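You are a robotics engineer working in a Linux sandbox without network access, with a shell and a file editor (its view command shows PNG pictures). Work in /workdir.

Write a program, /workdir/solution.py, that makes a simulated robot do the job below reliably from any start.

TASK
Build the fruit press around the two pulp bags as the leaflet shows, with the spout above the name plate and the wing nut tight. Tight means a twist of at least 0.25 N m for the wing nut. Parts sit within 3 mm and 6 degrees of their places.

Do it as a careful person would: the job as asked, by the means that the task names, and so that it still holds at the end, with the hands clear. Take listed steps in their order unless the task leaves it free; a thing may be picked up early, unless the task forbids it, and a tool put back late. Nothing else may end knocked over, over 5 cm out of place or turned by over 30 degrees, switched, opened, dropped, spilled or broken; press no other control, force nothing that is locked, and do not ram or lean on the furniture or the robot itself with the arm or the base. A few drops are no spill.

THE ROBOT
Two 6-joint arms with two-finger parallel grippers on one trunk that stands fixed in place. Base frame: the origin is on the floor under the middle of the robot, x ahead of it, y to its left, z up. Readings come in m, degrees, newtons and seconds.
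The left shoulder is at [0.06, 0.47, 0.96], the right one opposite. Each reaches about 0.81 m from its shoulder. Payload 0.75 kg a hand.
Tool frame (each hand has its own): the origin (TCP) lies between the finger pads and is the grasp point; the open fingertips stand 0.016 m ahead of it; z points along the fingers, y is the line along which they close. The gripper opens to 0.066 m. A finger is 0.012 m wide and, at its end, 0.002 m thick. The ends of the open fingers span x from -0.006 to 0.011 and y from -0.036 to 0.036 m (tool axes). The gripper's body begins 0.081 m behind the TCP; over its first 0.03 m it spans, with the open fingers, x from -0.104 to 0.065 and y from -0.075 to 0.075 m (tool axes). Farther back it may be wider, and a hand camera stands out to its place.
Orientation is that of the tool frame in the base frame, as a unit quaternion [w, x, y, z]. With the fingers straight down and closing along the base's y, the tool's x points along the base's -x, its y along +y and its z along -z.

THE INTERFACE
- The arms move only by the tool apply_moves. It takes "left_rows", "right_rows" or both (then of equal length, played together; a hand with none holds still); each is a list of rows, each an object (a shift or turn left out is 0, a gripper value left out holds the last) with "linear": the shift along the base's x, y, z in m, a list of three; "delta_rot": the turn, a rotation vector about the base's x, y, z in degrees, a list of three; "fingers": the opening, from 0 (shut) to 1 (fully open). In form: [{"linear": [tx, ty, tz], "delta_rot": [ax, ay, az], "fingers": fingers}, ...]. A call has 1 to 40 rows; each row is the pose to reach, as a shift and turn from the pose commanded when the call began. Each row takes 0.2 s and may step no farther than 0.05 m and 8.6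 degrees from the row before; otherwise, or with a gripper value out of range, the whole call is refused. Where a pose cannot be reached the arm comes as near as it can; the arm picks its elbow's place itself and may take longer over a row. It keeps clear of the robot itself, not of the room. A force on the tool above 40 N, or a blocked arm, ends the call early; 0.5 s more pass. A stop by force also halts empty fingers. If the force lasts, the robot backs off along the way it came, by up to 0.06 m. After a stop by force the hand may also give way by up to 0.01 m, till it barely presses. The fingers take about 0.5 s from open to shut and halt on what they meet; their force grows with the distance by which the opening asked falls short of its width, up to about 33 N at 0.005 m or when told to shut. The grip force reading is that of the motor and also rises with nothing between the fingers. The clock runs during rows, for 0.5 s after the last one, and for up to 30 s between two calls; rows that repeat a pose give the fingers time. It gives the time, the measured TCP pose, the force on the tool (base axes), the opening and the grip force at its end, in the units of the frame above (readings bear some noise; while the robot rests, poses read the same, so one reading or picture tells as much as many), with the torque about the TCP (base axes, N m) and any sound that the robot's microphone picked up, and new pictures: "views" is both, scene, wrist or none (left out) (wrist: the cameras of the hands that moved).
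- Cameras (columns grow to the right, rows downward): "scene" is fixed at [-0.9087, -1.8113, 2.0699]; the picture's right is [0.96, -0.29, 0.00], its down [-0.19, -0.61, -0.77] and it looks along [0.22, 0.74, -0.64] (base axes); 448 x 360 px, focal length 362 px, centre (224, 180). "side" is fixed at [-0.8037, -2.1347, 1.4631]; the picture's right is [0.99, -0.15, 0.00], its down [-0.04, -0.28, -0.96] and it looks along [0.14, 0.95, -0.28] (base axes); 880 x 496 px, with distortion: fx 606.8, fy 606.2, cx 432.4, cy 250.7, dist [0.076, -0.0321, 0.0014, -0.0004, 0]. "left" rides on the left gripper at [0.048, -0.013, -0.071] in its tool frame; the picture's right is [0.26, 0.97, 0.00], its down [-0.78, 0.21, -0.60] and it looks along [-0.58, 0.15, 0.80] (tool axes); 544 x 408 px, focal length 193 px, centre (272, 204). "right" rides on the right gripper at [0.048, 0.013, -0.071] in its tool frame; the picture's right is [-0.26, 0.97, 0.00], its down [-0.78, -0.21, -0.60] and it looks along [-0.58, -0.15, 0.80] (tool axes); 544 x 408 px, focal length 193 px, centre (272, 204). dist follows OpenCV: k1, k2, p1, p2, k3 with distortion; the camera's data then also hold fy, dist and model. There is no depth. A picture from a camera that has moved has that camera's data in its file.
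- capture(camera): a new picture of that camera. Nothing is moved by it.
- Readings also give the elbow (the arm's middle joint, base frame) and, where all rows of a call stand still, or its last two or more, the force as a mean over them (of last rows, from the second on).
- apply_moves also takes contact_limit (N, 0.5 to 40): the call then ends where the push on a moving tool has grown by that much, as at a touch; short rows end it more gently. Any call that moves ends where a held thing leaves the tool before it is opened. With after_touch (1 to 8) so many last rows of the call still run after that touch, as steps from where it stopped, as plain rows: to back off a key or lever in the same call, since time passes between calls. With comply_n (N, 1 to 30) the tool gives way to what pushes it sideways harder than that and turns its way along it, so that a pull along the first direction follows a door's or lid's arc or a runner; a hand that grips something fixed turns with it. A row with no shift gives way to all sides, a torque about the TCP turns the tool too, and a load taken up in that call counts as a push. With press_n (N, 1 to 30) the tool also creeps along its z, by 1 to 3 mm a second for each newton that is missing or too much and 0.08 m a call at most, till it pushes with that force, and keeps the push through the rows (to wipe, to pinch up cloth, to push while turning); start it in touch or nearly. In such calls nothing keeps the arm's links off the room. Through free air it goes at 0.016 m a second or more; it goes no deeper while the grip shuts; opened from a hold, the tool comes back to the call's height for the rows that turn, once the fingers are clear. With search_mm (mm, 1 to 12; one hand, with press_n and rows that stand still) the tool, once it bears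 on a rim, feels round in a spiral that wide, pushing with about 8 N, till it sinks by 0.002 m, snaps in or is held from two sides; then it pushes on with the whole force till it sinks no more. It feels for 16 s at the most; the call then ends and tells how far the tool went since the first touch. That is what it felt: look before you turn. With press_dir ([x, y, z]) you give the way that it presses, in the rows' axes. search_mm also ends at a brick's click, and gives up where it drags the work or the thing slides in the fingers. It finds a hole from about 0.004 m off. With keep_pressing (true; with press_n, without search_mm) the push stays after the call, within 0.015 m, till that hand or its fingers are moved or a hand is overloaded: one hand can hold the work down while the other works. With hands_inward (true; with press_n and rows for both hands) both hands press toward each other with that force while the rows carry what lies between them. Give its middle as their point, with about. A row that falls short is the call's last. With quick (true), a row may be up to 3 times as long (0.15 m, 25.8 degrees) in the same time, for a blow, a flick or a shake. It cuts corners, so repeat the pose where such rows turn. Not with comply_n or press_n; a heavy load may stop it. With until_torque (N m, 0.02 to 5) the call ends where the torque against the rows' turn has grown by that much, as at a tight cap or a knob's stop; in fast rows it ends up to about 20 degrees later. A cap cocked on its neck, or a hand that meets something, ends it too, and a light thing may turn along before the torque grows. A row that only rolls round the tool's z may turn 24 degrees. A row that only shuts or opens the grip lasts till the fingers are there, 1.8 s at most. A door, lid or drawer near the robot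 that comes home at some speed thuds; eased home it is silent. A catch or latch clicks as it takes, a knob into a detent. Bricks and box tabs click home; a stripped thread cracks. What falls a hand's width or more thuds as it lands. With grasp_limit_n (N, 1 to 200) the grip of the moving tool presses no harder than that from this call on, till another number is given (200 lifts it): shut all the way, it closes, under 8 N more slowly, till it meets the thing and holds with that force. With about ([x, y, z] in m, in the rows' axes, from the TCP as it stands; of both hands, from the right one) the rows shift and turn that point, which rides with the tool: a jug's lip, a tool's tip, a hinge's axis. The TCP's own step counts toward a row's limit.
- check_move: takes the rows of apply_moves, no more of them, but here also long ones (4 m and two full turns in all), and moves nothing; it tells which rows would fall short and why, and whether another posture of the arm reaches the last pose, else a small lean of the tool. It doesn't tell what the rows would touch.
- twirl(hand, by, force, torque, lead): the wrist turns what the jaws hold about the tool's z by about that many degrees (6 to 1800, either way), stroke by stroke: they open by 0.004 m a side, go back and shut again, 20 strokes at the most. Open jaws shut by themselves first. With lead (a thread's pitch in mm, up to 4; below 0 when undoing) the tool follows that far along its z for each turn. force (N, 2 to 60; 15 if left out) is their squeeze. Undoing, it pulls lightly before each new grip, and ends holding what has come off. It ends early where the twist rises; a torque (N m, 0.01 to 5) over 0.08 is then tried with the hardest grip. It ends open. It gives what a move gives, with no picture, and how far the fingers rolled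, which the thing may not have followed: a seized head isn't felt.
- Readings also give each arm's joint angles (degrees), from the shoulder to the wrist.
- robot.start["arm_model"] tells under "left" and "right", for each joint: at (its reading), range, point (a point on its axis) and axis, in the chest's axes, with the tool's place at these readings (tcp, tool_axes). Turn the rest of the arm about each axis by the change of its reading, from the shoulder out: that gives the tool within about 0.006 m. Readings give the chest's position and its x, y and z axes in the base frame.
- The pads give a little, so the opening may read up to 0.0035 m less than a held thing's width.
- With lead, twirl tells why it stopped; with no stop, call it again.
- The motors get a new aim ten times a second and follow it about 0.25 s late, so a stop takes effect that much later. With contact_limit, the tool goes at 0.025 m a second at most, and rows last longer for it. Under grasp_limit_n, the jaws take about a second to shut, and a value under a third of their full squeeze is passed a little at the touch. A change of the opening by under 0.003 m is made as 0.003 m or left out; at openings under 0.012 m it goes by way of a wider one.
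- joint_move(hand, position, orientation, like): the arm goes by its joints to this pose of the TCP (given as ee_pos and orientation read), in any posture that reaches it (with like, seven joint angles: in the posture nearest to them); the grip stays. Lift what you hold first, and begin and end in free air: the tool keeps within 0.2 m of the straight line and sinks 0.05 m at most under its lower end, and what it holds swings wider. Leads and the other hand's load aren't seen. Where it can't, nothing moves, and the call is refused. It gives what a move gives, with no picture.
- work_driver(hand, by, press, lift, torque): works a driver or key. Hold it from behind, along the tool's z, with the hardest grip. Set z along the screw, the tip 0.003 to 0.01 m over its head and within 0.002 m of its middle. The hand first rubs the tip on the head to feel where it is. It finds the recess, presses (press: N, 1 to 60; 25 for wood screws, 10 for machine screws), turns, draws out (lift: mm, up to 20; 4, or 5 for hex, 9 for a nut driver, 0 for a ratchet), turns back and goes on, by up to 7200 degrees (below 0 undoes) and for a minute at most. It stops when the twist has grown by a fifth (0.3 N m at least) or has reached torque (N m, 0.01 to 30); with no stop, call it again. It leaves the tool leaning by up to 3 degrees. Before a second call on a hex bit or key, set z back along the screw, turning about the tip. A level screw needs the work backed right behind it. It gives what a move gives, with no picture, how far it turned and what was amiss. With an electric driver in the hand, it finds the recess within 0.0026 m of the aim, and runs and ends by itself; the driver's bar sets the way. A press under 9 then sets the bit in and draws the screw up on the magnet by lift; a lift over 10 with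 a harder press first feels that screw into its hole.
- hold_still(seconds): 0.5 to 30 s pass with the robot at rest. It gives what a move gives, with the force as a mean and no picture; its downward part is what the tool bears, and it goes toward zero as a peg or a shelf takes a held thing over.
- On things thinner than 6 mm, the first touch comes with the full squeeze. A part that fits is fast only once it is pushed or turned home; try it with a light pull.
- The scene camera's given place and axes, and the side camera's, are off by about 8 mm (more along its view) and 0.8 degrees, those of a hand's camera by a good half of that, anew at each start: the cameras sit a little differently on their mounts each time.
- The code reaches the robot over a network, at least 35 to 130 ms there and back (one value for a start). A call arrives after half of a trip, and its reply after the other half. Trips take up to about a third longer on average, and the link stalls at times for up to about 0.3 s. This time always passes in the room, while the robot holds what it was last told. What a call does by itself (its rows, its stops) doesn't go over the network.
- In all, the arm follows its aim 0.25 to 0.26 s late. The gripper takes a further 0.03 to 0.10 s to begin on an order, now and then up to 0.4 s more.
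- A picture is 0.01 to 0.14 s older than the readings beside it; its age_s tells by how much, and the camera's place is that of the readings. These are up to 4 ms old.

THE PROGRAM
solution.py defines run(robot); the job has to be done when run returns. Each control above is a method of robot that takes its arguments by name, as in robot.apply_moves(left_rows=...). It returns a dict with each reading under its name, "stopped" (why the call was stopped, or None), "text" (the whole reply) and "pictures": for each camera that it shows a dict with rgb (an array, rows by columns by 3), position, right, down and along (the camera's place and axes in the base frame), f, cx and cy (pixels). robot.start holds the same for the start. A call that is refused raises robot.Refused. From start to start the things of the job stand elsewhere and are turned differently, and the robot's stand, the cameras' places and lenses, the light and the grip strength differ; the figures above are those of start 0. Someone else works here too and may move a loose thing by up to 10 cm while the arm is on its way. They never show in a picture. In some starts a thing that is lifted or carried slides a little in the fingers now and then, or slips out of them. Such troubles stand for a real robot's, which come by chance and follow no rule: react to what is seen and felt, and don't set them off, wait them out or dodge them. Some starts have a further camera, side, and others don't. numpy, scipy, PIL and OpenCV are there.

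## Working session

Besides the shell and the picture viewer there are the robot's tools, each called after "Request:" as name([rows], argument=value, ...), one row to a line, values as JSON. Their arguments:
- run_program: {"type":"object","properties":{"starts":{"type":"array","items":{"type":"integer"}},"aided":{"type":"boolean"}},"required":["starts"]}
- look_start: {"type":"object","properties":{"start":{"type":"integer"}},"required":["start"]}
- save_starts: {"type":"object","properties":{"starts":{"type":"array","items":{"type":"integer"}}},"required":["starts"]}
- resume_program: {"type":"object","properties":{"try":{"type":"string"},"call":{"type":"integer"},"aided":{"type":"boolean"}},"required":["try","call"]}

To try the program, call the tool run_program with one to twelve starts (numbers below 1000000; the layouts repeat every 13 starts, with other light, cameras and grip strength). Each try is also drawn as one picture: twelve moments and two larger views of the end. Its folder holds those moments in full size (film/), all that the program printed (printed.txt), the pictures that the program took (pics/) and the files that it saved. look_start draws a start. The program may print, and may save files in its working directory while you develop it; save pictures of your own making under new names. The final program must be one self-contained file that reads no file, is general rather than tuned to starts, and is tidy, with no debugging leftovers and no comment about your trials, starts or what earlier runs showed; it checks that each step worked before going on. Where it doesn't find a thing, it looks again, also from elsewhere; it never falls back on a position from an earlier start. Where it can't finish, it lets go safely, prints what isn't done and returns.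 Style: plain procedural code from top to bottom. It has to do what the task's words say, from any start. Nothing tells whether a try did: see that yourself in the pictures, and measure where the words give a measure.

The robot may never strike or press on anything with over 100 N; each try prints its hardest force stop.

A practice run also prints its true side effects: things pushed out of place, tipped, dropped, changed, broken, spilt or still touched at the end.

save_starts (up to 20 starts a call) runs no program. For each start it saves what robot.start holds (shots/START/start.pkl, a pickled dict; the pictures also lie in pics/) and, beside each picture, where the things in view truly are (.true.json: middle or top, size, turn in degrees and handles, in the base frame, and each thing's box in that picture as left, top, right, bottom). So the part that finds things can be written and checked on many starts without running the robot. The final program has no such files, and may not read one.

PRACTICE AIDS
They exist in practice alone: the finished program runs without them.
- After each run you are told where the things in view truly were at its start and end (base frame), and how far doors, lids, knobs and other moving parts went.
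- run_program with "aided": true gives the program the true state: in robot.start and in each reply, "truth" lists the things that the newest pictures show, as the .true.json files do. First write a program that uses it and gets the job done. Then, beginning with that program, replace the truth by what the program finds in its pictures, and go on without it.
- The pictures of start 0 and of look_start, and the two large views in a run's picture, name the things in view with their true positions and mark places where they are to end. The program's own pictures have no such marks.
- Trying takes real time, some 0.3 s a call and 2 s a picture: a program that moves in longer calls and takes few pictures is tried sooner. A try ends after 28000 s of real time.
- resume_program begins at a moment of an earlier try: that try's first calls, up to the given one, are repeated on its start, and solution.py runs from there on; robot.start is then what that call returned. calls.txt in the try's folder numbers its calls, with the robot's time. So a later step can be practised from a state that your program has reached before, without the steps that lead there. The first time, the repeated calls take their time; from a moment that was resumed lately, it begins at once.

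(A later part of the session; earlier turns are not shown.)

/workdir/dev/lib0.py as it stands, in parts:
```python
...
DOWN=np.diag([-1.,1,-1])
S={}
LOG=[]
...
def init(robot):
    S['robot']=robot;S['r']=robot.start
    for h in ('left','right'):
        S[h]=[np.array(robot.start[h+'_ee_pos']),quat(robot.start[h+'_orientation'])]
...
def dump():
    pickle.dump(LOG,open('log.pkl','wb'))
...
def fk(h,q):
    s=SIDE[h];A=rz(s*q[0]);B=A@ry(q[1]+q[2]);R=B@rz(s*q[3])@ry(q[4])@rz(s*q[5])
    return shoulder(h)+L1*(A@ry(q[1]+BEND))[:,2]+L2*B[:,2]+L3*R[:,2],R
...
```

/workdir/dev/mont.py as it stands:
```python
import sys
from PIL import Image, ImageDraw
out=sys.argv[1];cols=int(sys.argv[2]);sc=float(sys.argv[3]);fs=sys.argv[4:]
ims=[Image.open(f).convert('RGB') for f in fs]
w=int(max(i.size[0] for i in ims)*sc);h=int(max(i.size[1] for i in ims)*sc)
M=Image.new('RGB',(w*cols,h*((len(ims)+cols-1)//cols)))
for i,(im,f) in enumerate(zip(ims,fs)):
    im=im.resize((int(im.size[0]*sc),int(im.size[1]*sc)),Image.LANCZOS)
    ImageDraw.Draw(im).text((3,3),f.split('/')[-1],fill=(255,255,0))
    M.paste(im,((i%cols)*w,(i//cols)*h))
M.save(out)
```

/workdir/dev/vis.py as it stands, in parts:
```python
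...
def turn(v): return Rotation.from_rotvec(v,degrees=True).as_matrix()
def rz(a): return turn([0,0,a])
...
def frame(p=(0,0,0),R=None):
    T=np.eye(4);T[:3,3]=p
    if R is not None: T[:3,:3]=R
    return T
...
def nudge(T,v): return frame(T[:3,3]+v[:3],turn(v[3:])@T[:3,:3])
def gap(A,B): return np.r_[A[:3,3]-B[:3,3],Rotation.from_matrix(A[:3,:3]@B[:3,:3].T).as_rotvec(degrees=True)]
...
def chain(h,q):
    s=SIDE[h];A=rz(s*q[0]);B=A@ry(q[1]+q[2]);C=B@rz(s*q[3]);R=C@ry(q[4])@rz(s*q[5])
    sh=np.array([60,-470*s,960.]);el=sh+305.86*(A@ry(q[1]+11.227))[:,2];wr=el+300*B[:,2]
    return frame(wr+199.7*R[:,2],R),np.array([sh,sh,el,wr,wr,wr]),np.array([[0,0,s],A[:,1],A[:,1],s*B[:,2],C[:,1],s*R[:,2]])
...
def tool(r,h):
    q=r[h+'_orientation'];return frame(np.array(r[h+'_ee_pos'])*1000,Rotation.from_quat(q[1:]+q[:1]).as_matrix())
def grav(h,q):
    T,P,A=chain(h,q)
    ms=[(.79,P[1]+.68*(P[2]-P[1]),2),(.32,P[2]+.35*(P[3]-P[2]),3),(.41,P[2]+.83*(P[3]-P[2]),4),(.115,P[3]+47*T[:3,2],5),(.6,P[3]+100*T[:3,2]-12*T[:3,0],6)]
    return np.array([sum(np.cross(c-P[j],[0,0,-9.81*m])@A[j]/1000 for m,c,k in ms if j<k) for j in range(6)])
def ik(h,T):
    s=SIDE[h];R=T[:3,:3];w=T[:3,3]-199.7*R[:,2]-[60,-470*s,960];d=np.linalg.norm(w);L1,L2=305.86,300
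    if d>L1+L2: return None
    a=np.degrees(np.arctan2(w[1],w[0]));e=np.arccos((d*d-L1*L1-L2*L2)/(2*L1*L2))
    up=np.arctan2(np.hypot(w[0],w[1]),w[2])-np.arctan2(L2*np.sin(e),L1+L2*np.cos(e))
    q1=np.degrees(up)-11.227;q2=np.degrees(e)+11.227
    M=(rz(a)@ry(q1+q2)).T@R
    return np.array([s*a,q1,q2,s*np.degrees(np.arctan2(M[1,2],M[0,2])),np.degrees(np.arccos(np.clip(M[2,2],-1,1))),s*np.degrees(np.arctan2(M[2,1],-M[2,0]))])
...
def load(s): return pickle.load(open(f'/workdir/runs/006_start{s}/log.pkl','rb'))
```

View /workdir/start0/pics/000_side.png

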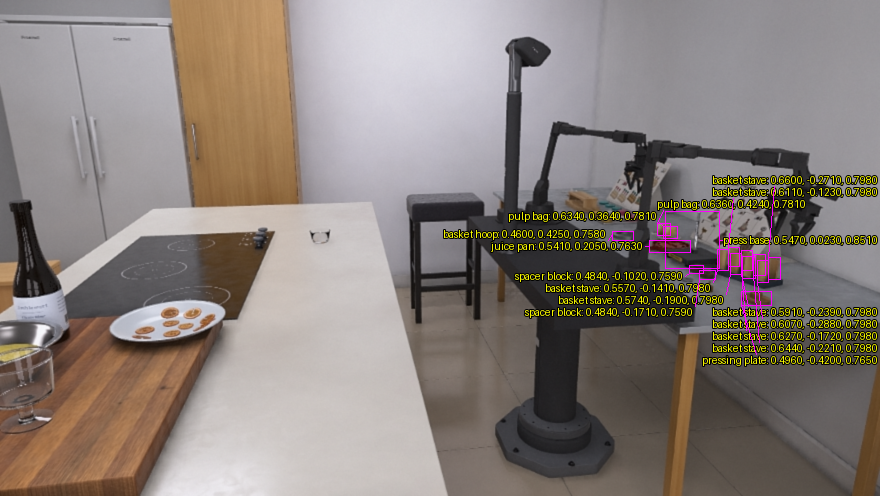

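View /workdir/pics/a.png

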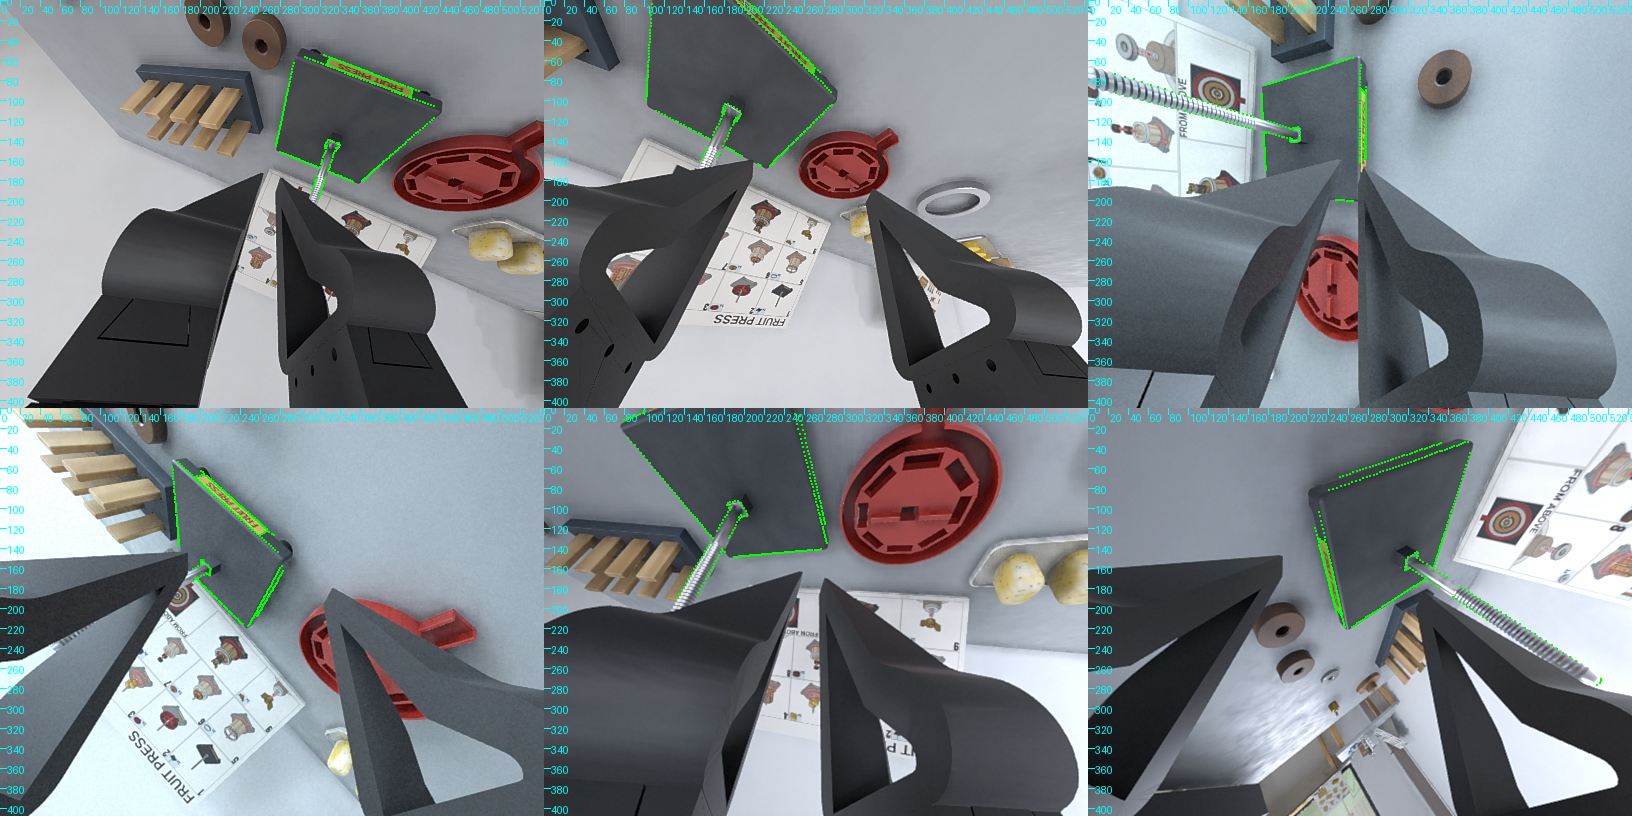

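```bash
cd /workdir; python dev/mont.py pics/b.png 3 1 runs/002_start1/pics/0{34,36,39,42,45,47,49,51,54}_right.png
```

```text
(no output)
```

View /workdir/pics/b.png

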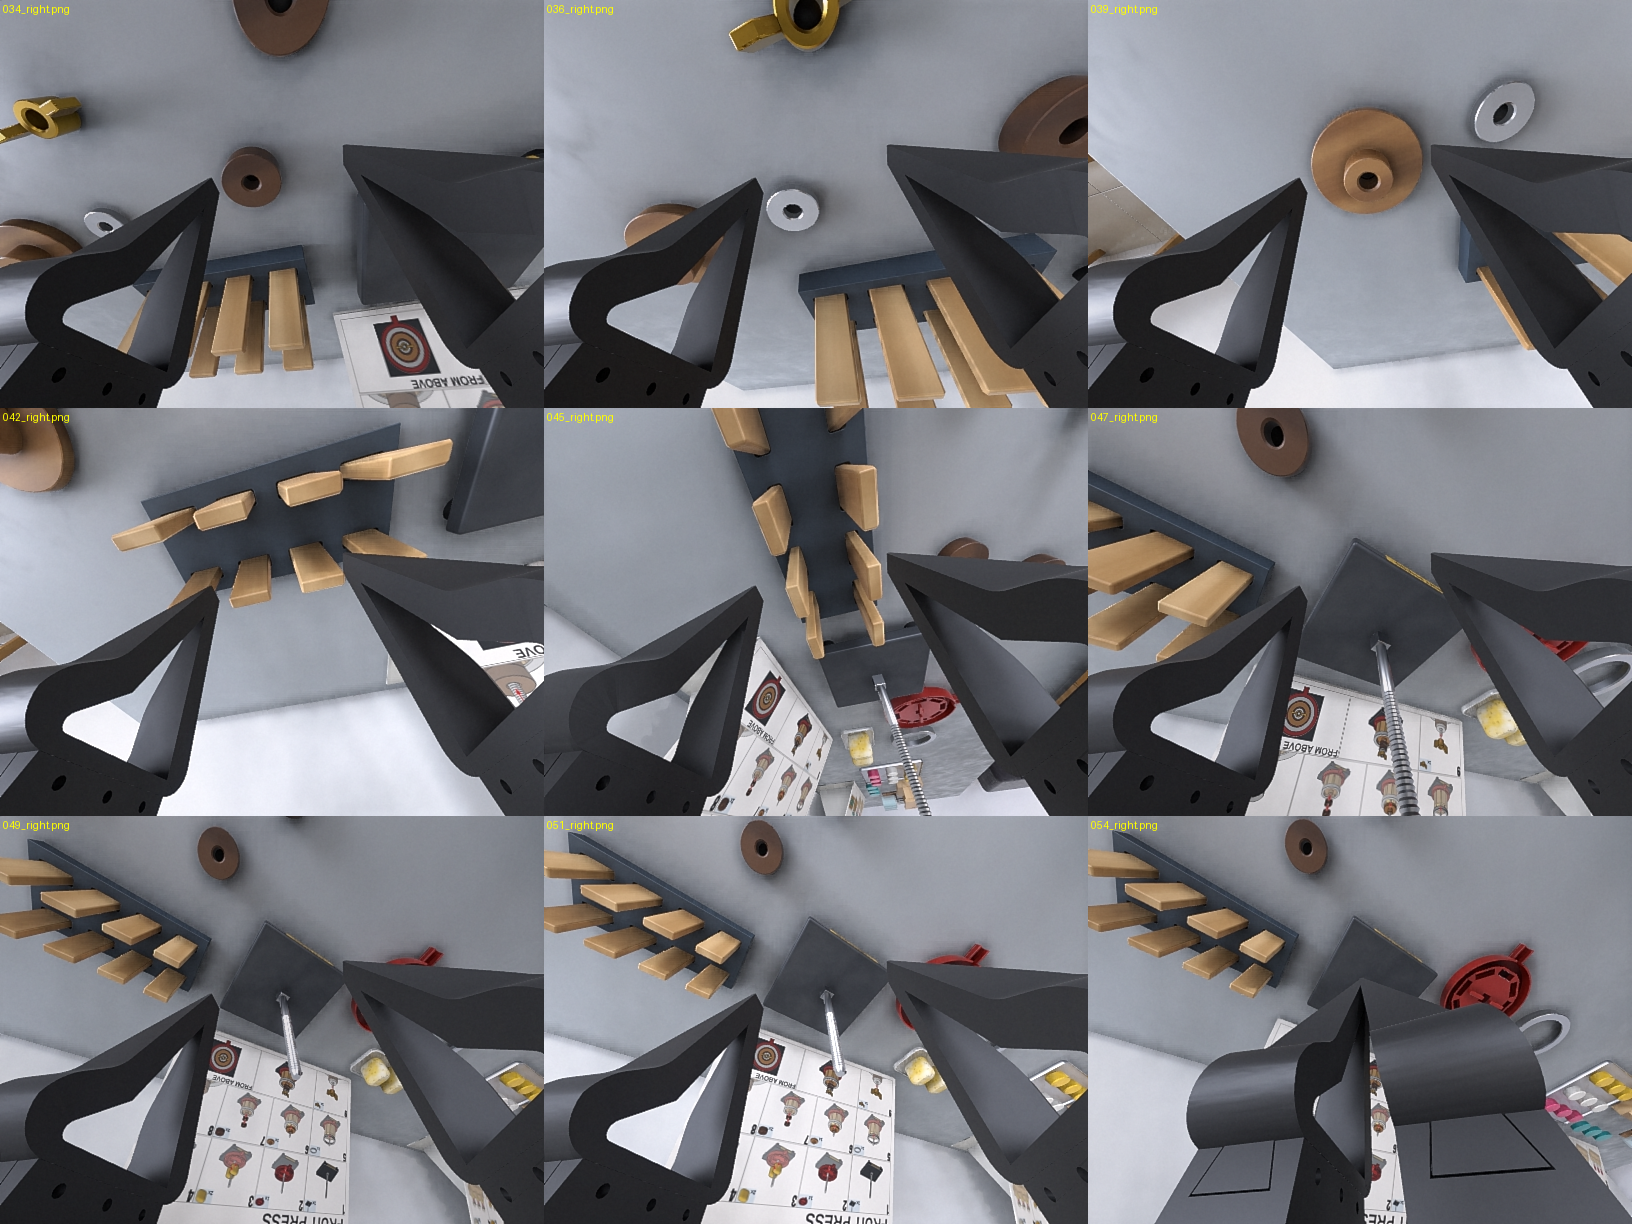

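```bash
cd /workdir; python - <<'E'
import pickle
L=pickle.load(open('runs/003_start1/log.pkl','rb'))
for i,e in enumerate(L): print(i,e['name'],e['cam'],e['last']['left_ee_pos'],e['last']['right_ee_pos'])
E
python dev/mont.py pics/b.png 3 1 runs/003_start1/pics/0{03_right,06_right,11_left,24_left,27_left,29_left,31_left,37_right,39_right}.png
```

```text
0 leaf right [0.2865, 0.0333, 1.0425] [0.7308, -0.1769, 0.9944]
1 leaf right [0.2865, 0.0333, 1.0425] [0.7313, -0.1762, 0.9921]
2 pan left [0.4956, 0.134, 0.8814] [0.38, -0.3721, 1.125]
3 pan left [0.5071, 0.1156, 0.8092] [0.3798, -0.372, 1.1249]
4 pan left [0.4684, 0.1455, 0.802] [0.3797, -0.372, 1.1249]
5 pan left [0.4662, 0.1439, 0.8139] [0.3795, -0.3719, 1.1248]
6 pan left [0.444, 0.1429, 0.8219] [0.3794, -0.3719, 1.1246]
7 hoop left [0.5143, 0.3119, 0.8143] [0.3792, -0.3718, 1.1246]
8 hoop left [0.4769, 0.3234, 0.8186] [0.3791, -0.3718, 1.1246]
9 bags left [0.5945, 0.2835, 0.8394] [0.379, -0.3718, 1.1246]
10 bags left [0.6527, 0.2621, 0.8359] [0.3789, -0.3718, 1.1246]
11 bags left [0.6184, 0.2744, 0.8261] [0.3785, -0.3718, 1.1246]
12 grip right [0.3283, 0.0512, 1.0011] [0.3299, -0.1754, 1.1772]
13 grip right [0.3269, 0.0515, 1.0015] [0.3294, -0.1749, 1.1771]
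14 grip right [0.3286, 0.0498, 1.0016] [0.3295, -0.1747, 1.1769]
15 grip right [0.3301, 0.053, 1.0015] [0.3292, -0.1743, 1.1758]
16 base right [0.3505, 0.2986, 1.0533] [0.5019, -0.1382, 0.8997]
17 base right [0.3504, 0.2987, 1.0533] [0.5513, -0.0987, 0.8773]
18 base right [0.3502, 0.2988, 1.0533] [0.5521, -0.0979, 0.8777]
19 base right [0.3497, 0.2994, 1.0533] [0.4502, -0.0966, 0.8726]
```

View /workdir/pics/b.png

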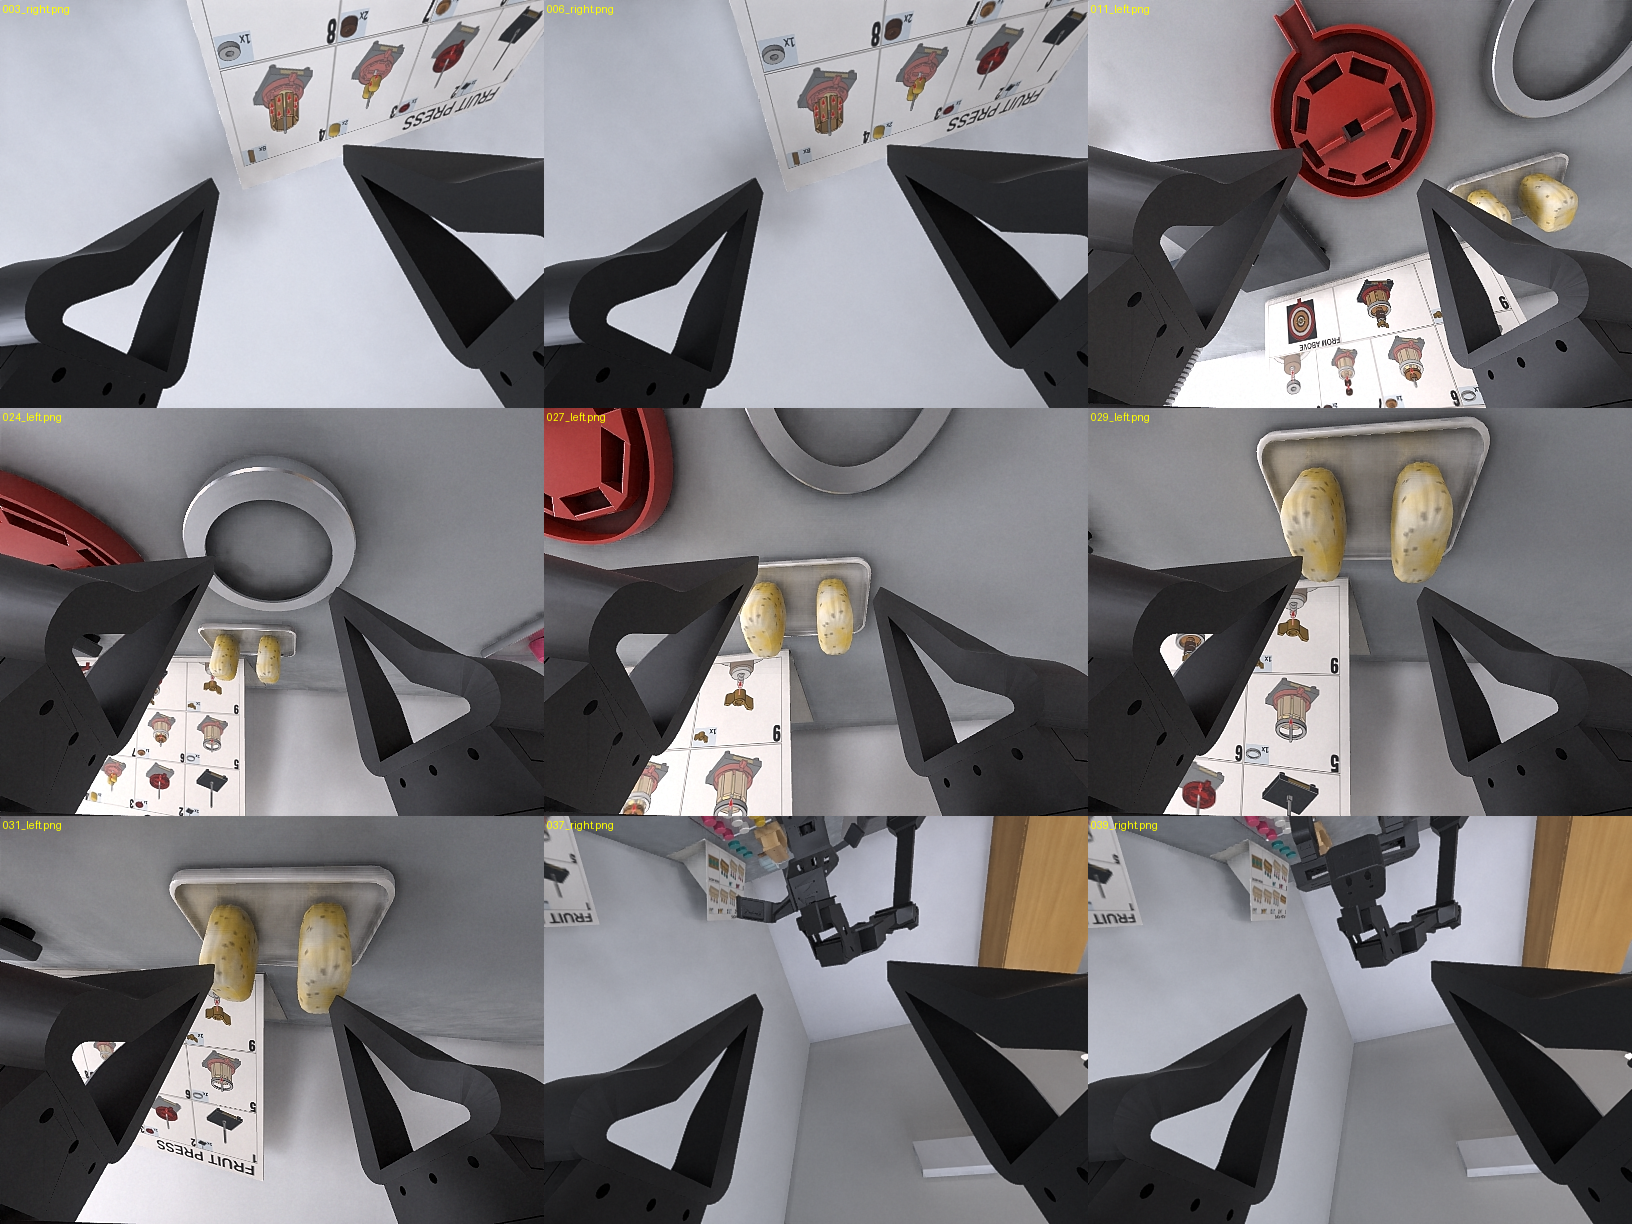

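```bash
cd /workdir; cat dev/e3.py; cat > dev/p1.py <<'E'
from vis import *
for h in ('left','right'):
  for s in (0,3,5,8):
    L=[e for e in load(s) if e['cam']==h];U=[];Y=[];G=[];D=[];F=[]
    for a,e in zip(L,L[1:]):
        T1=frame(e['cmd'][h][0]*1000,e['cmd'][h][1]);T0=frame(a['cmd'][h][0]*1000,a['cmd'][h][1])
        u=ik(h,T1);up=ik(h,nudge(T0,gap(T1,T0)*.9));y=ik(h,tool(e['last'],h))
        T,P,A=chain(h,y);f=np.array(e['last'][h+'_force']);m=np.array(e['last'][h+'_ft_torque'])
        U.append(u);Y.append(y);G.append(grav(h,y));D.append(u-up);F.append([(np.cross(T[:3,3]-P[j],f)/1000+m)@A[j] for j in range(6)])
    U,Y,G,D,F=map(np.array,(U,Y,G,D,F));out=[]
    for j in range(6):
        ok=abs(D[:,j])>.4;X=np.c_[np.sign(D[ok,j]),-G[ok,j],np.ones(ok.sum())*.01];c=np.linalg.solve(X.T@X+np.eye(3)*1e-2,X.T@(U-Y)[ok,j])
        k=np.linalg.lstsq(np.c_[-F[:,j],-G[:,j]],(U-Y)[:,j],rcond=1e-3)[0]
        out.append(f'b{c[0]:.2f} g{c[1]:.2f} sd{((U-Y)[ok,j]-X@c).std():.2f} [{k[0]:.2f} {k[1]:.2f} {((U-Y)[:,j]-np.c_[-F[:,j],-G[:,j]]@k).std():.2f}]')
    print(h,s,' | '.join(out))
E
cd dev; python p1.py
```

```text
def qm(h):
    r=S['r'];return ik(h,np.array(r[h+'_ee_pos']),quat(r[h+'_orientation']))
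def run(robot):
    init(robot)
    h='right'
    g(h,[.42,-.25,.95],0)
    print(robot.check_move(right_rows=[{'linear':[0,0,.01]}])['text'])
    print(robot.check_move(right_rows=[{'linear':[0.3,0,.01]}]))
    qc=ik(h,*S[h])
    for t in (.5,.5,1,2,4,8,16):
        S['r']=robot.hold_still(seconds=t);print('HOLD',S['r']['time'],qm(h)-qc,(S['r'][h+'_ee_pos']-S[h][0])*1000,S['r'][h+'_force'])
    q0=qc.copy()
    for d in list(np.arange(.25,2.6,.25))+list(np.arange(2.25,-2.6,-.25))+list(np.arange(-2.25,.1,.25)):
        qc=q0+d*np.array([1,1,-1,1,1,1])
        go(h,*fk(h,qc));print('STEP',d,np.round(qm(h)-q0,2))
    g('right',[.45,-.2,.95],35)
    g('right',[.53,-.11,.83],35); snap('right','base')
    g('right',[.578,-.07,.81],35); snap('right','base')
    g('right',[.578,-.07,.81],35,f=0,hold=4); snap('right','base')
    for i in range(1,8):
        r=g('right',[.578-.015*i,-.07,.81],35,step=.005,contact_limit=25)
        if r and r['stopped']: print(r['text']);break
    snap('right','base')
    go('right',f=1,hold=4)
    go('right',S['right'][0]+[-.05,-.05,.05])
    dump()
left 0 b0.17 g0.00 sd0.40 [-0.18 0.00 0.42] | b0.29 g0.10 sd1.12 [-0.36 0.12 1.07] | b-0.13 g-0.08 sd2.05 [0.13 -0.14 1.94] | b0.48 g-1.20 sd1.56 [-1.59 -0.46 1.55] | b-0.60 g-1.39 sd1.65 [0.26 -0.57 1.60] | b0.31 g17.62 sd1.49 [2.70 38.06 1.45]
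left 3 b0.12 g0.00 sd0.33 [0.06 0.00 0.42] | b0.73 g0.08 sd1.09 [-0.04 0.08 1.37] | b0.80 g-0.33 sd2.71 [0.15 -0.32 2.74] | b0.81 g0.31 sd2.25 [-6.38 1.59 2.19] | b0.56 g5.30 sd2.47 [0.13 6.04 2.53] | b0.61 g38.09 sd1.95 [5.37 56.98 1.85]
left 5 b0.16 g0.00 sd0.48 [0.10 0.00 0.51] | b0.61 g-0.03 sd0.72 [0.09 -0.04 0.94] | b0.55 g0.19 sd1.74 [0.15 0.19 1.71] | b0.24 g-0.15 sd2.35 [-0.14 0.71 2.22] | b0.44 g1.72 sd1.68 [0.08 2.05 1.73] | b-0.02 g34.41 sd1.56 [-0.85 59.54 1.72]
left 8 b0.09 g0.00 sd0.39 [-0.01 0.00 0.40] | b0.74 g0.02 sd0.64 [-0.18 0.02 0.92] | b0.62 g0.17 sd1.28 [0.35 0.15 1.23] | b-0.23 g1.49 sd1.96 [-1.43 0.18 1.91] | b0.33 g1.62 sd1.41 [-0.17 1.30 1.46] | b0.27 g27.50 sd1.63 [4.38 47.55 1.51]
right 0 b0.15 g0.00 sd0.36 [-0.06 0.00 0.39] | b0.64 g0.08 sd0.86 [-0.03 0.05 1.00] | b0.50 g0.09 sd1.50 [0.28 0.10 1.41] | b0.18 g-0.79 sd1.65 [-0.58 -0.43 1.57] | b0.00 g2.11 sd1.30 [-0.07 1.73 1.29] | b-0.20 g17.43 sd1.39 [4.73 38.28 1.30]
right 3 b0.16 g0.00 sd0.35 [0.03 0.00 0.38] | b0.59 g0.06 sd0.50 [-0.43 0.06 0.70] | b0.40 g0.05 sd0.88 [0.17 0.05 0.88] | b0.11 g0.50 sd1.17 [-2.82 1.77 1.09] | b-0.12 g0.69 sd1.07 [-0.04 1.82 1.16] | b0.07 g15.46 sd1.04 [2.99 31.49 1.01]
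right 5 b0.29 g0.00 sd0.42 [0.29 0.00 0.51] | b0.76 g0.11 sd0.57 [0.23 0.08 0.82] | b0.32 g-0.07 sd0.89 [0.17 -0.08 0.89] | b0.58 g1.04 sd1.74 [1.40 1.39 1.82] | b-0.02 g1.58 sd1.23 [-0.06 3.19 1.30] | b-0.13 g23.31 sd1.57 [0.98 44.12 1.52]
right 8 b0.35 g0.00 sd0.42 [-0.01 0.00 0.53] | b0.54 g0.09 sd0.71 [0.27 0.04 0.81] | b0.22 g-0.11 sd1.10 [0.09 -0.09 1.08] | b1.08 g-0.59 sd1.76 [1.61 -0.31 1.95] | b-0.25 g2.95 sd1.39 [0.26 2.09 1.36] | b0.21 g32.35 sd1.71 [0.19 57.92 1.64]
```

```bash
cd /workdir; grep -E "HOLD|STEP" runs/004_start1/printed.txt | cut -c1-150; cd dev; python - <<'E'
from vis import *
h='left'
L=[e for e in load(8) if e['cam']==h]
for a,e in list(zip(L,L[1:]))[:20]:
    T1=frame(e['cmd'][h][0]*1000,e['cmd'][h][1]);T0=frame(a['cmd'][h][0]*1000,a['cmd'][h][1])
    u=ik(h,T1);up=ik(h,nudge(T0,gap(T1,T0)*.9));y=ik(h,tool(e['last'],h));y2=ik(h,tool(e['after'],h))
    print((u-up).round(1),(u-y).round(1),(y2-y).round(1),gap(tool(e['last'],h),T1).round(1))
print(e['last']['text'])
E
```

```text
HOLD 3.1 [ 0.1841 -0.5751  0.3664  0.5932 -0.3088 -0.1311] [-2.3  2.5  2.4] [-0.2, 0.7, 1.7]
HOLD 4.2 [ 0.1532 -0.5243  0.3516  0.6256 -0.2349 -0.0607] [-2.4  2.3  2.1] [-0.3, 0.9, 2.5]
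HOLD 5.8 [ 0.1416 -0.5231  0.3898  0.6258 -0.274  -0.0728] [-2.4  2.2  1.9] [-0.5, 1.1, 2.2]
HOLD 8.4 [ 0.0989 -0.4701  0.4117  0.6587 -0.2375 -0.2354] [-2.5  1.9  1.4] [1.0, 1.0, 1.6]
HOLD 13.0 [ 0.0656 -0.4182  0.4953  0.7234 -0.1517 -0.2874] [-3.1  1.5  0.6] [-3.6, 0.6, 0.8]
HOLD 21.6 [-0.1141 -0.3095  0.4176  0.8707 -0.1001 -0.509 ] [-2.5  0.9  0.2] [-3.0, -0.9, 0.6]
HOLD 38.2 [-0.236  -0.2294  0.5001  0.9027 -0.1504 -0.6416] [-2.3  0.1 -0.8] [-1.2, -0.9, 0.2]
STEP 0.25 [-0.2  -0.12  0.47  0.95  0.36 -0.51]
STEP 0.5 [-0.19 -0.11  0.46  0.95  0.34 -0.49]
STEP 0.75 [-0.04  0.35  0.27  1.45  0.55 -0.49]
STEP 1.0 [0.37 0.42 0.14 1.49 0.7  0.17]
STEP 1.25 [ 0.48  0.99 -0.36  2.04  1.19  0.6 ]
STEP 1.5 [ 0.75  0.95 -0.36  2.01  1.12  0.62]
STEP 1.75 [ 0.83  1.36 -0.91  2.56  1.81  0.71]
STEP 2.0 [ 1.23  1.46 -0.95  2.61  1.85  0.95]
STEP 2.25 [ 1.38  1.8  -1.21  3.09  2.1   1.09]
STEP 2.5 [ 1.94  2.01 -1.46  3.08  2.36  1.66]
STEP 2.25 [ 1.9   1.99 -1.44  3.04  2.25  1.63]
STEP 2.0 [ 1.91  2.06 -1.55  2.81  2.36  1.59]
STEP 1.75 [ 1.67  2.04 -1.55  2.76  2.27  1.51]
STEP 1.5 [ 1.62  2.07 -1.59  2.13  1.89  1.47]
STEP 1.25 [ 1.17  1.9  -0.91  2.21  0.89  0.97]
STEP 1.0 [ 0.91  1.78 -0.74  1.86  0.94  0.82]
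STEP 0.75 [ 0.72  1.52 -0.8   1.72  0.83  0.67]
STEP 0.5 [ 0.43  1.32 -0.48  1.42  0.55  0.49]
STEP 0.25 [ 0.37  1.02 -0.13  0.97  0.28  0.05]
STEP 0.0 [ 0.05  0.98 -0.1   0.96  0.29 -0.26]
STEP -0.25 [-0.42  0.57  0.13  0.71  0.07 -0.77]
STEP -0.5 [-0.59  0.39  0.32  0.53 -0.14 -0.89]
STEP -0.75 [-0.69  0.14  0.5   0.09 -0.3  -0.86]
STEP -1.0 [-1.21 -0.16  0.91  0.09 -0.89 -1.38]
STEP -1.25 [-1.31 -0.57  1.33 -0.26 -1.29 -1.49]
STEP -1.5 [-1.6  -0.87  1.54 -0.55 -1.36 -1.69]
STEP -1.75 [-1.88 -0.96  1.65 -0.55 -1.38 -1.97]
STEP -2.0 [-2.09 -1.14  1.87 -0.86 -1.71 -2.55]
STEP -2.25 [-2.34 -1.51  2.11 -1.29 -1.84 -2.68]
STEP -2.5 [-2.46 -1.81  2.46 -1.64 -2.29 -2.68]
STEP -2.25 [-2.47 -1.8   2.46 -1.64 -2.3  -2.7 ]
STEP -2.0 [-2.48 -1.83  2.5  -1.26 -2.27 -2.72]
STEP -1.75 [-2.46 -1.87  2.55 -1.15 -1.84 -2.73]
STEP -1.5 [-2.22 -1.86  2.53 -0.89 -1.77 -2.57]
STEP -1.25 [-2.11 -1.82  2.39 -0.46 -1.41 -2.59]
STEP -1.0 [-1.56 -1.64  2.11 -0.29 -1.11 -1.98]
STEP -0.75 [-1.54 -1.34  1.96 -0.12 -1.06 -2.01]
STEP -0.5 [-1.4  -0.94  1.37  0.38 -0.4  -1.52]
STEP -0.25 [-1.   -0.78  1.2   0.38 -0.4  -1.12]
STEP 0.0 [-0.7  -0.25  0.72  0.56  0.22 -0.76]
[ 1.3 -1.5  2.4 -2.9 -1.3  3.8] [ 0.7 -0.6 -0.1 -2.5  0.1  2.8] [0. 0. 0. 0. 0. 0.] [-1.5  2.7 -9.3  0.5  2.2 -0.7]
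[-3.1  3.2 -3.3  4.3  4.3 -1.7] [ 0.5  0.4 -1.1 -0.9 -0.6  0.4] [ 0.  -0.   0.1  0.  -0.1 -0.1] [-5.2  2.8 -0.3 -0.7  1.2  0.3]
[  1.3  -1.4   2.5   4.2  -2.6 -10. ] [ 0.9 -1.1  1.   1.2 -3.  -1.2] [ 0. -0.  0. -0.  0.  0.] [-1.6  3.8 -6.2  0.4  2.7 -0.6]
[  0.6   5.3 -10.1  -2.3   8.4   1.6] [ 0.8  0.2 -0.2 -1.9 -0.8  1.8] [ 0.   0.  -0.1  0.   0.  -0. ] [-2.5  4.3 -2.1 -0.4  2.2 -0.5]
[-1.2 -0.7  3.9  6.2 -4.3  0.6] [-0.  -0.8 -0.8 -0.6  0.2  0.8] [-0. -0.  0. -0.  0. -0.] [ -5.    0.8 -12.1   0.3   1.2  -0.4]
[ 1.6  3.4 -6.  -2.4  7.5  3.6] [-0.   1.4 -2.6  0.2  1.2  0.1] [-0.   0.  -0.1 -0.   0.  -0. ] [-2.8  3.9  0.   0.2  0.1 -0.6]
[ -2.8   0.2   0.3  15.8  -3.7 -29.4] [ 0.2 -0.6  0.7 -5.2 -2.3  5.2] [-0.1 -0.  -0.   0.4  0.  -0.4] [-5.1  1.3 -7.   0.9  2.7 -0.5]
[ 1.9 -0.1  0.7 -1.7  2.5  0.6] [ 0.5 -0.5  0.8 -3.8 -0.8  4.4] [ 0. -0.  0.  0.  0.  0.] [-1.6  3.3 -5.   1.5  2.3 -0. ]
[-2.  -0.1 -1.1  4.1 -0.1  3.4] [ 0.4 -0.7 -0.7 -2.4 -0.6  3.1] [ 0.  -0.1  0.  -0.1 -0.1  0.2] [ -6.5   3.  -12.8   0.7   2.4  -1.3]
[-0.7  1.2 -0.5  2.9 -1.3 12.9] [-0.8  0.6 -0.9  2.  -0.7 -1. ] [-0.   0.  -0.1  0.   0.  -0. ] [-6.5  2.1 -0.4  1.9  0.  -0.6]
[ 0.4  0.6 -1.3 -2.   0.4 -5.1] [ 0.1  1.2 -2.8  0.6  1.3 -0.7] [ 0.   0.  -0.1  0.   0.   0. ] [-2.4  5.1 -2.4  0.4 -0.1  0.4]
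[-0.4 -1.9  4.9  6.3 -5.  -0.7] [-0.7 -0.3 -0.3  3.9 -0.5 -4.2] [-0. -0.  0.  0.  0. -0.] [-5.5  1.8 -6.9  1.7  0.9  0.4]
[ 0.4  1.2 -3.7 -1.5  3.5  0.6] [-0.2  0.2 -0.6  1.3 -0.8 -0.8] [ 0.   0.  -0.1 -0.   0.   0. ] [-2.6  4.7 -1.8  1.4  0.2  0.4]
[ 1.1 -1.3  3.4 -2.6 -2.1 -0.3] [-0.2 -0.1 -0.3  1.6 -0.8 -1.9] [ 0. -0.  0. -0. -0.  0.] [-1.3  4.3 -2.5  1.   0.1  0.8]
[ -0.5   3.9  -7.7  -0.7   6.3 -10.6] [ 0.4  0.2 -0.7 -1.6 -1.2  0.8] [-0.   0.  -0.1 -0.   0.   0. ] [-6.2  1.9 -1.4 -0.5  1.9 -0.2]
[-0.   0.  -0.7  0.1  0.5 -7.3] [ 0.5 -1.1  1.8 -0.1 -3.6 -0.5] [ 0.   0.  -0.1 -0.   0.   0. ] [-2.2  5.5 -2.9  1.1  2.7  0.1]
[-0.5  0.9 -1.   1.2  0.7 10.5] [ 0.1  0.5 -1.5 -0.8  0.2  0.9] [-0.   0.  -0.1 -0.   0.   0. ] [-4.4  0.8 -2.1 -0.4  0.8 -0.6]
[ 3.  -0.4  1.5 -8.9 -0.  11.7] [ 0.1 -0.6 -1.  -0.   0.8  0.4] [ 0. -0.  0. -0. -0.  0.] [ -2.2   2.8 -10.8   0.8   0.6  -0.6]
[-1.1  2.3 -3.6  1.9  2.6 -2.9] [ 0.2  1.  -2.5 -0.7  1.4  0.3] [ 0.  0. -0. -0.  0.  0.] [-4.4  4.2 -3.2 -0.4  0.4  0.2]
[ 1.2 -0.5  0.2 -0.9  2.6  4.4] [ 0.2 -0.5 -1.1  0.7  0.8 -0.1] [ 0.  -0.   0.1 -0.  -0.   0. ] [ 0.3  4.7 -9.6  1.   0.1 -0.2]
time: 85.0
left_ee_pos: [0.4339, 0.1191, 0.889]
left_orientation: [0.164, -0.266, 0.95, 0.021]
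left_force: [5.3, -3.6, -1.2]
left_mean force: [5.5, -6.01, -1.53]
left_ft_torque: [-0.08, -0.01, -0.08]
left_opening: 0.0266
left_finger_force: 0.0
left_joint angles: [50.2, 31.8, 0.0, 78.8, -20.0, 65.0, 89.3]
left_elbow: [0.1942, 0.3099, 1.1829]
right_ee_pos: [0.4556, -0.3196, 1.004]
right_orientation: [-0.01, -0.002, 1.0, -0.003]
right_force: [-0.2, 0.4, -0.2]
right_mean force: [-0.52, -0.36, 0.02]
right_ft_torque: [0.03, -0.01, 0.0]
right_opening: 0.0659
right_finger_force: 0.0
right_joint angles: [20.7, 13.8, 0.0, 82.5, 0.1, 84.9, 20.5]
right_elbow: [0.1809, -0.4238, 1.2371]
left joints allow a turn about the tool's z of: [260.0, -80.0]
chest position: [0.0001, -0.0001, 0.9601]
chest axes: [[1.0, 0.0, 0.0], [0.0, 1.0, 0.0], [0.0, 0.0, 1.0]]
```

```bash
cd /workdir/dev; cat > p2.py <<'E'
from vis import *
from scipy.optimize import least_squares
for h in ('left','right'):
  for s in (0,3,5,8):
    L=[e for e in load(s) if e['cam']==h];R=[]
    for a,e in zip(L,L[1:]):
        T1=frame(e['cmd'][h][0]*1000,e['cmd'][h][1]);T0=frame(a['cmd'][h][0]*1000,a['cmd'][h][1])
        y=ik(h,tool(e['after'],h));R.append((T1,np.clip((ik(h,T1)-ik(h,nudge(T0,gap(T1,T0)*.7)))/1,-1,1),y,grav(h,y),tool(e['after'],h),gap(T1,T0)))
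    def res(x): return np.concatenate([ik(h,frame(T[:3,3]+x[:3],T[:3,:3]@turn(x[3:6])))-y-x[6:12]*d+x[12:]*g for T,d,y,g,_,_ in R]+[x*.01])
    o=least_squares(res,np.zeros(18));print(h,s,o.x.round(2),o.fun[:-18].reshape(-1,6).std(0).round(2))
for T,d,y,g,M,mv in R:
    A=rz(y[0]);e=gap(M,T);print(d.round(0),y.round(0),(e[:3]@A).round(1),(e[3:]@A).round(1),(mv[:3]@A).round(0),(mv[3:]@A).round(0))
E
python p2.py
```

```text
left 0 [ 1.22 -0.53  8.05  0.86 -0.96 -0.07  0.24  0.62  0.32  0.07  0.08  0.3  -0.    0.14  0.18  0.79  0.37  0.34] [0.12 0.3  0.19 0.16 0.2  0.23]
left 3 [ 0.17  0.56 13.56  1.4  -0.86 -0.14  0.26  0.74  0.31  0.05  0.01  0.35  0.    0.21  0.03  1.36  1.09 -2.17] [0.13 0.2  0.29 0.23 0.2  0.3 ]
left 5 [-0.99 -1.22 11.32  1.38 -0.88  0.09  0.26  0.73  0.44  0.1   0.1   0.19 -0.    0.14  0.2   0.5   0.63  2.41] [0.17 0.27 0.3  0.2  0.24 0.24]
left 8 [ 0.85  0.44  8.38  1.18 -0.67 -0.04  0.17  0.79  0.5   0.09  0.19  0.26  0.    0.12  0.25  0.88 -0.09  1.35] [0.11 0.2  0.19 0.26 0.19 0.22]
right 0 [ 0.74 -0.32  6.44  0.77 -0.87 -0.03  0.18  0.68  0.38  0.13  0.05  0.31  0.    0.15  0.17  0.91  0.64 -2.05] [0.13 0.2  0.28 0.25 0.21 0.31]
right 3 [-0.55  0.11  8.99 -0.37 -1.09  0.01  0.24  0.65  0.37  0.11  0.07  0.27  0.    0.2   0.1   0.98  0.28  1.25] [0.12 0.19 0.25 0.17 0.22 0.21]
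right 5 [ 1.7   1.36  6.54 -0.47 -1.18 -0.03  0.28  0.68  0.35  0.05  0.06  0.32 -0.    0.14  0.19  0.92  0.52 -4.12] [0.12 0.22 0.22 0.2  0.2  0.25]
right 8 [ 1.15  0.33  8.8  -0.46 -1.14  0.06  0.26  0.7   0.43  0.1   0.13  0.33 -0.    0.17  0.15  0.48  0.21 -0.97] [0.09 0.17 0.14 0.15 0.16 0.2 ]
[-1. -1.  1.  1. -1.  1.] [ 21.  16. 116.  61.  34. -54.] [-1.9  1.3 -4.3] [0.2 0.6 0.1] [ -1. -26. -25.] [  64.   41. -112.]
[-0.  1. -1. -1.  1.  1.] [ 21.  25. 102.  42.  46.  14.] [-5.5  1.3  0.8] [-0.6  0.2 -0.1] [ 19.   1. -27.] [ 16.  36. -34.]
[ 1.  1. -1. -1.  1. -1.] [  29.   39.   51.   20.   77. -102.] [-1.2 -3.1 -3.2] [ 1.3  2.3 -0.1] [101.  40. 115.] [-46. -57. 132.]
[ 1. -1.  1. -1. -1.  1.] [ 31.  20.  83.  11.  57. -42.] [ 0.4 -2.9 -9.2] [1.  1.6 0.3] [-66. -11.  -1.] [ 11.   9. -58.]
[ 1. -1.  1.  1. -1.  1.] [ 36.   0. 128.  34.  20.  73.] [-0.7 -1.7 -0.6] [-1.2  1.1 -0.7] [-112.   51.  -63.] [  67.   15. -116.]
[ 1.  1. -1. -1.  1. -1.] [ 51.  11. 103. -15.  35. -10.] [-4.3 -2.6 -1.9] [0.8 0.4 0. ] [94. 36. 45.] [-85.   9. 111.]
[-1.  1. -1.  1.  1. -1.] [ 27.  17.  98.  25.  48. -45.] [-3.6  0.4  0.8] [ 0.9  0.5 -0.2] [  20. -112.  -33.] [19. 16. -6.]
[ 1.  1. -1. -1.  1.  1.] [ 39.  19.  83.   7.  63. 141.] [-2.5 -2.  -1.3] [-1.2  2.1 -0.1] [13. 61. 53.] [  55.   30. -150.]
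[-1.  1.  0.  1.  1. -1.] [25. 15. 96. 28. 53. 18.] [-0.5  1.9  1.8] [-0.1 -0.2 -0.5] [ -3. -75. -24.] [-19. -31.  90.]
[ 1.  1. -1. -1.  1. -1.] [  25.   45.   50.   31.   77. -108.] [-1.3 -3.  -2.9] [ 1.   2.3 -0.3] [108.  30. -15.] [-31. -55. 118.]
[-0.  1. -1. -1.  1.  1.] [ 25.  40.  49.  12.  86. -20.] [-1.9 -0.1 -2.2] [0.7 0.3 0.3] [-29. -56.  25.] [ -2.  34. -79.]
[-1. -1.  1. -1. -1.  1.] [ 22.  20. 103. -29.  20. -24.] [-1.1  1.6 -9.2] [0.8 1.9 0.8] [ -19. -107.  -50.] [-32. -35.  19.]
[-1. -1. -1.  1.  1.  1.] [15. 18. 94.  7. 35. 45.] [ -3.    2.6 -15.4] [-0.8  1.6  0.3] [  3. -16.  49.] [ 73.   3. -80.]
[ 0.  1. -1. -1.  1.  1.] [16. 49. 30.  3. 97. 52.] [-0.7 -2.7 -2.3] [-0.4  0.4 -0. ] [37.  5.  4.] [-2. 31.  1.]
[ 1. -1.  1. -1. -1.  1.] [ 25.  23. 101. -48.  36.  49.] [-1.9 -2.8 -8.7] [-0.   1.   0.5] [-54.  -3. -62.] [-41. -14.  42.]
[-1. -1.  1.  1. -1.  1.] [ 21.  13. 108. -12.  32. 160.] [-0.9  1.8 -5.2] [-1.   2.7 -0.3] [-46.  19.   6.] [  81.  -34. -117.]
[-1.  1. -1.  1.  1. -1.] [-4. 27. 90. 42. 51. 59.] [-4.4  2.3 -1.1] [-1.1  1.1 -0.6] [ 76. -72. -11.] [ 6. -6. 46.]
[ 1.  1.  1. -1.  1.  1.] [ 32.  25.  94. -38.  50.  84.] [ 0.3 -0.7  4.2] [-0.7 -0.4  0.1] [ 20. 124.  -4.] [-65.  21.  42.]
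[-1.  1. -1. -1.  1. -1.] [   5.   33.   73.   25.   73. -133.] [-3.7  2.9 -0.6] [0.4 2.4 0.5] [ 25. -65.  15.] [-34.  -3. 152.]
[ 1.  1. -1. -1.  1.  1.] [ 19.  47.  50.  -6.  76. -60.] [-3.4 -1.9 -2.8] [1.4 1.4 0.3] [ 67.  27. -19.] [-19.   9. -52.]
[ 1. -1.  1. -1. -1. -1.] [  33.   30.   75.  -26.   69. -113.] [-0.7 -1.1 -9.8] [ 1.1  3.  -1.1] [-42.  79.  55.] [-25.  16.  70.]
[-1. -0.  1.  1. -1.  1.] [-6. 25. 89. -1. 57. 14.] [-2.1  2.  -7.9] [0.1 1.  0.6] [  29. -265.  -51.] [  53.  -18. -166.]
[ 1. -1.  1. -1.  0.  1.] [-4. 16. 98. -8. 55. 66.] [-0.5 -1.  -5.9] [-0.8  0.9 -0. ] [-31.  -5.  29.] [  4.  -6. -46.]
[ 1.  1. -1. -1.  1. -1.] [-2. 37. 68.  1. 81. -8.] [-3.4 -2.1 -0.8] [ 0.6  0.3 -0.9] [ 48.  49. -33.] [ 1. 19. 74.]
[-1.  1. -1.  1.  1.  1.] [-15.  39.  58.   2.  98.  44.] [-2.2  1.6  0.6] [-0.4  0.1  0.5] [  -4. -111.   32.] [ -8.  10. -66.]
[ 1. -1.  1.  1. -1. -1.] [ 20.  12. 115.  33.  35. -24.] [-2.1 -2.4 -1.7] [ 0.5  0.6 -0.5] [ 28. 332. -40.] [ -1. -47.  75.]
[ 0.  1. -1. -1.  1. -1.] [ 17.  26. 100.  20.  55. -78.] [-4.7 -1.5  1.6] [ 1.3  1.3 -0.3] [  9. -28. -45.] [-16.  -3.  62.]
[ 1. -1.  1. -1. -1.  1.] [ 47.   1. 127. -24.  26.   5.] [-1.1 -2.4 -0.5] [0.4 0.6 0.4] [-14. 133.  65.] [-15. -19. -27.]
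[-1.  1. -1.  1.  1.  1.] [ 18.  18. 105.   5.  59.  98.] [-4.2  0.7  2.6] [-1.5  0.9  0.9] [  36. -145.  -41.] [  38.   25. -140.]
```

```bash
cd /workdir; cat > dev/e6.py <<'E'
B=np.array([.3,.7,.42,.15,.15,.32])
def play(robot,Q,**kw):
    a={}
    for h,qs in Q.items():
        p0,R0=S[h];rows=[]
        for q in qs:
            p,R=fk(h,q);rows.append({'linear':list(map(float,p-p0)),'delta_rot':list(map(float,Ro.from_matrix(R@R0.T).as_rotvec(degrees=True)))})
        a[h+'_rows']=rows;S[h]=[p,R]
    r=robot.apply_moves(**a,**kw);S['r']=r;return r
def run(robot):
    init(robot);rng=np.random.default_rng(0)
    for h in ('left','right'): S[h]=[S[h][0]+[0,0,.009],DOWN]
    g('left',[.40,.2,.93],40,100);g('right',[.33,-.12,.9],0,30)
    q0={h:ik(h,*S[h]) for h in ('left','right')}
    s=np.array([1,1,-1,1,1,1])
    pats={'direct':[0],'one':[-3,-3,-1.5,0],'oneslow':[-3,-3,-2.5,-2,-1.5,-1,-.5,0],'dith1':[2.4,-2.1,1.8,-1.5,1.2,-.9,.6,-.3,0],
      'dith2':list(np.repeat([2,-1.6,1.25,-.9,.6,-.3],2))+[0],'dith3':[a*(-1)**i for i,a in enumerate(np.linspace(3,0,20))],'two':[1.5,1.5,1.5,-1,-1,-1,0]}
    for name,pat in pats.items():
        for i in range(30):
            u={h:q0[h]+rng.normal(size=6)*.3 for h in q0}
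            r=play(robot,{h:[u[h]+a*B*s for a in pat] for h in u})
            LOG.append(dict(name=name,u=u,r={k:v for k,v in r.items() if k!='pictures'}))
    for i in range(6):
        r=robot.hold_still(seconds=2);print('hold',r['right_ee_pos'],r['left_ee_pos'])
    for d in ([0,0,-.01],[0,0,.01],[0,0,-.01],[.01,0,0],[0,0,.01]):
        r=robot.apply_moves(right_rows=[{'linear':d}],contact_limit=.5);print(d,r['right_ee_pos'],r['stopped'])
        r=robot.apply_moves(right_rows=[{'linear':[0,0,a]} for a in (.012,.012,-.01,-.01,.008,.008,-.006,-.006,.004,-.002,0)]);print('  then',r['right_ee_pos'])
    dump()
E
cat dev/lib0.py dev/e6.py > solution.py
```

```text
(no output)
```

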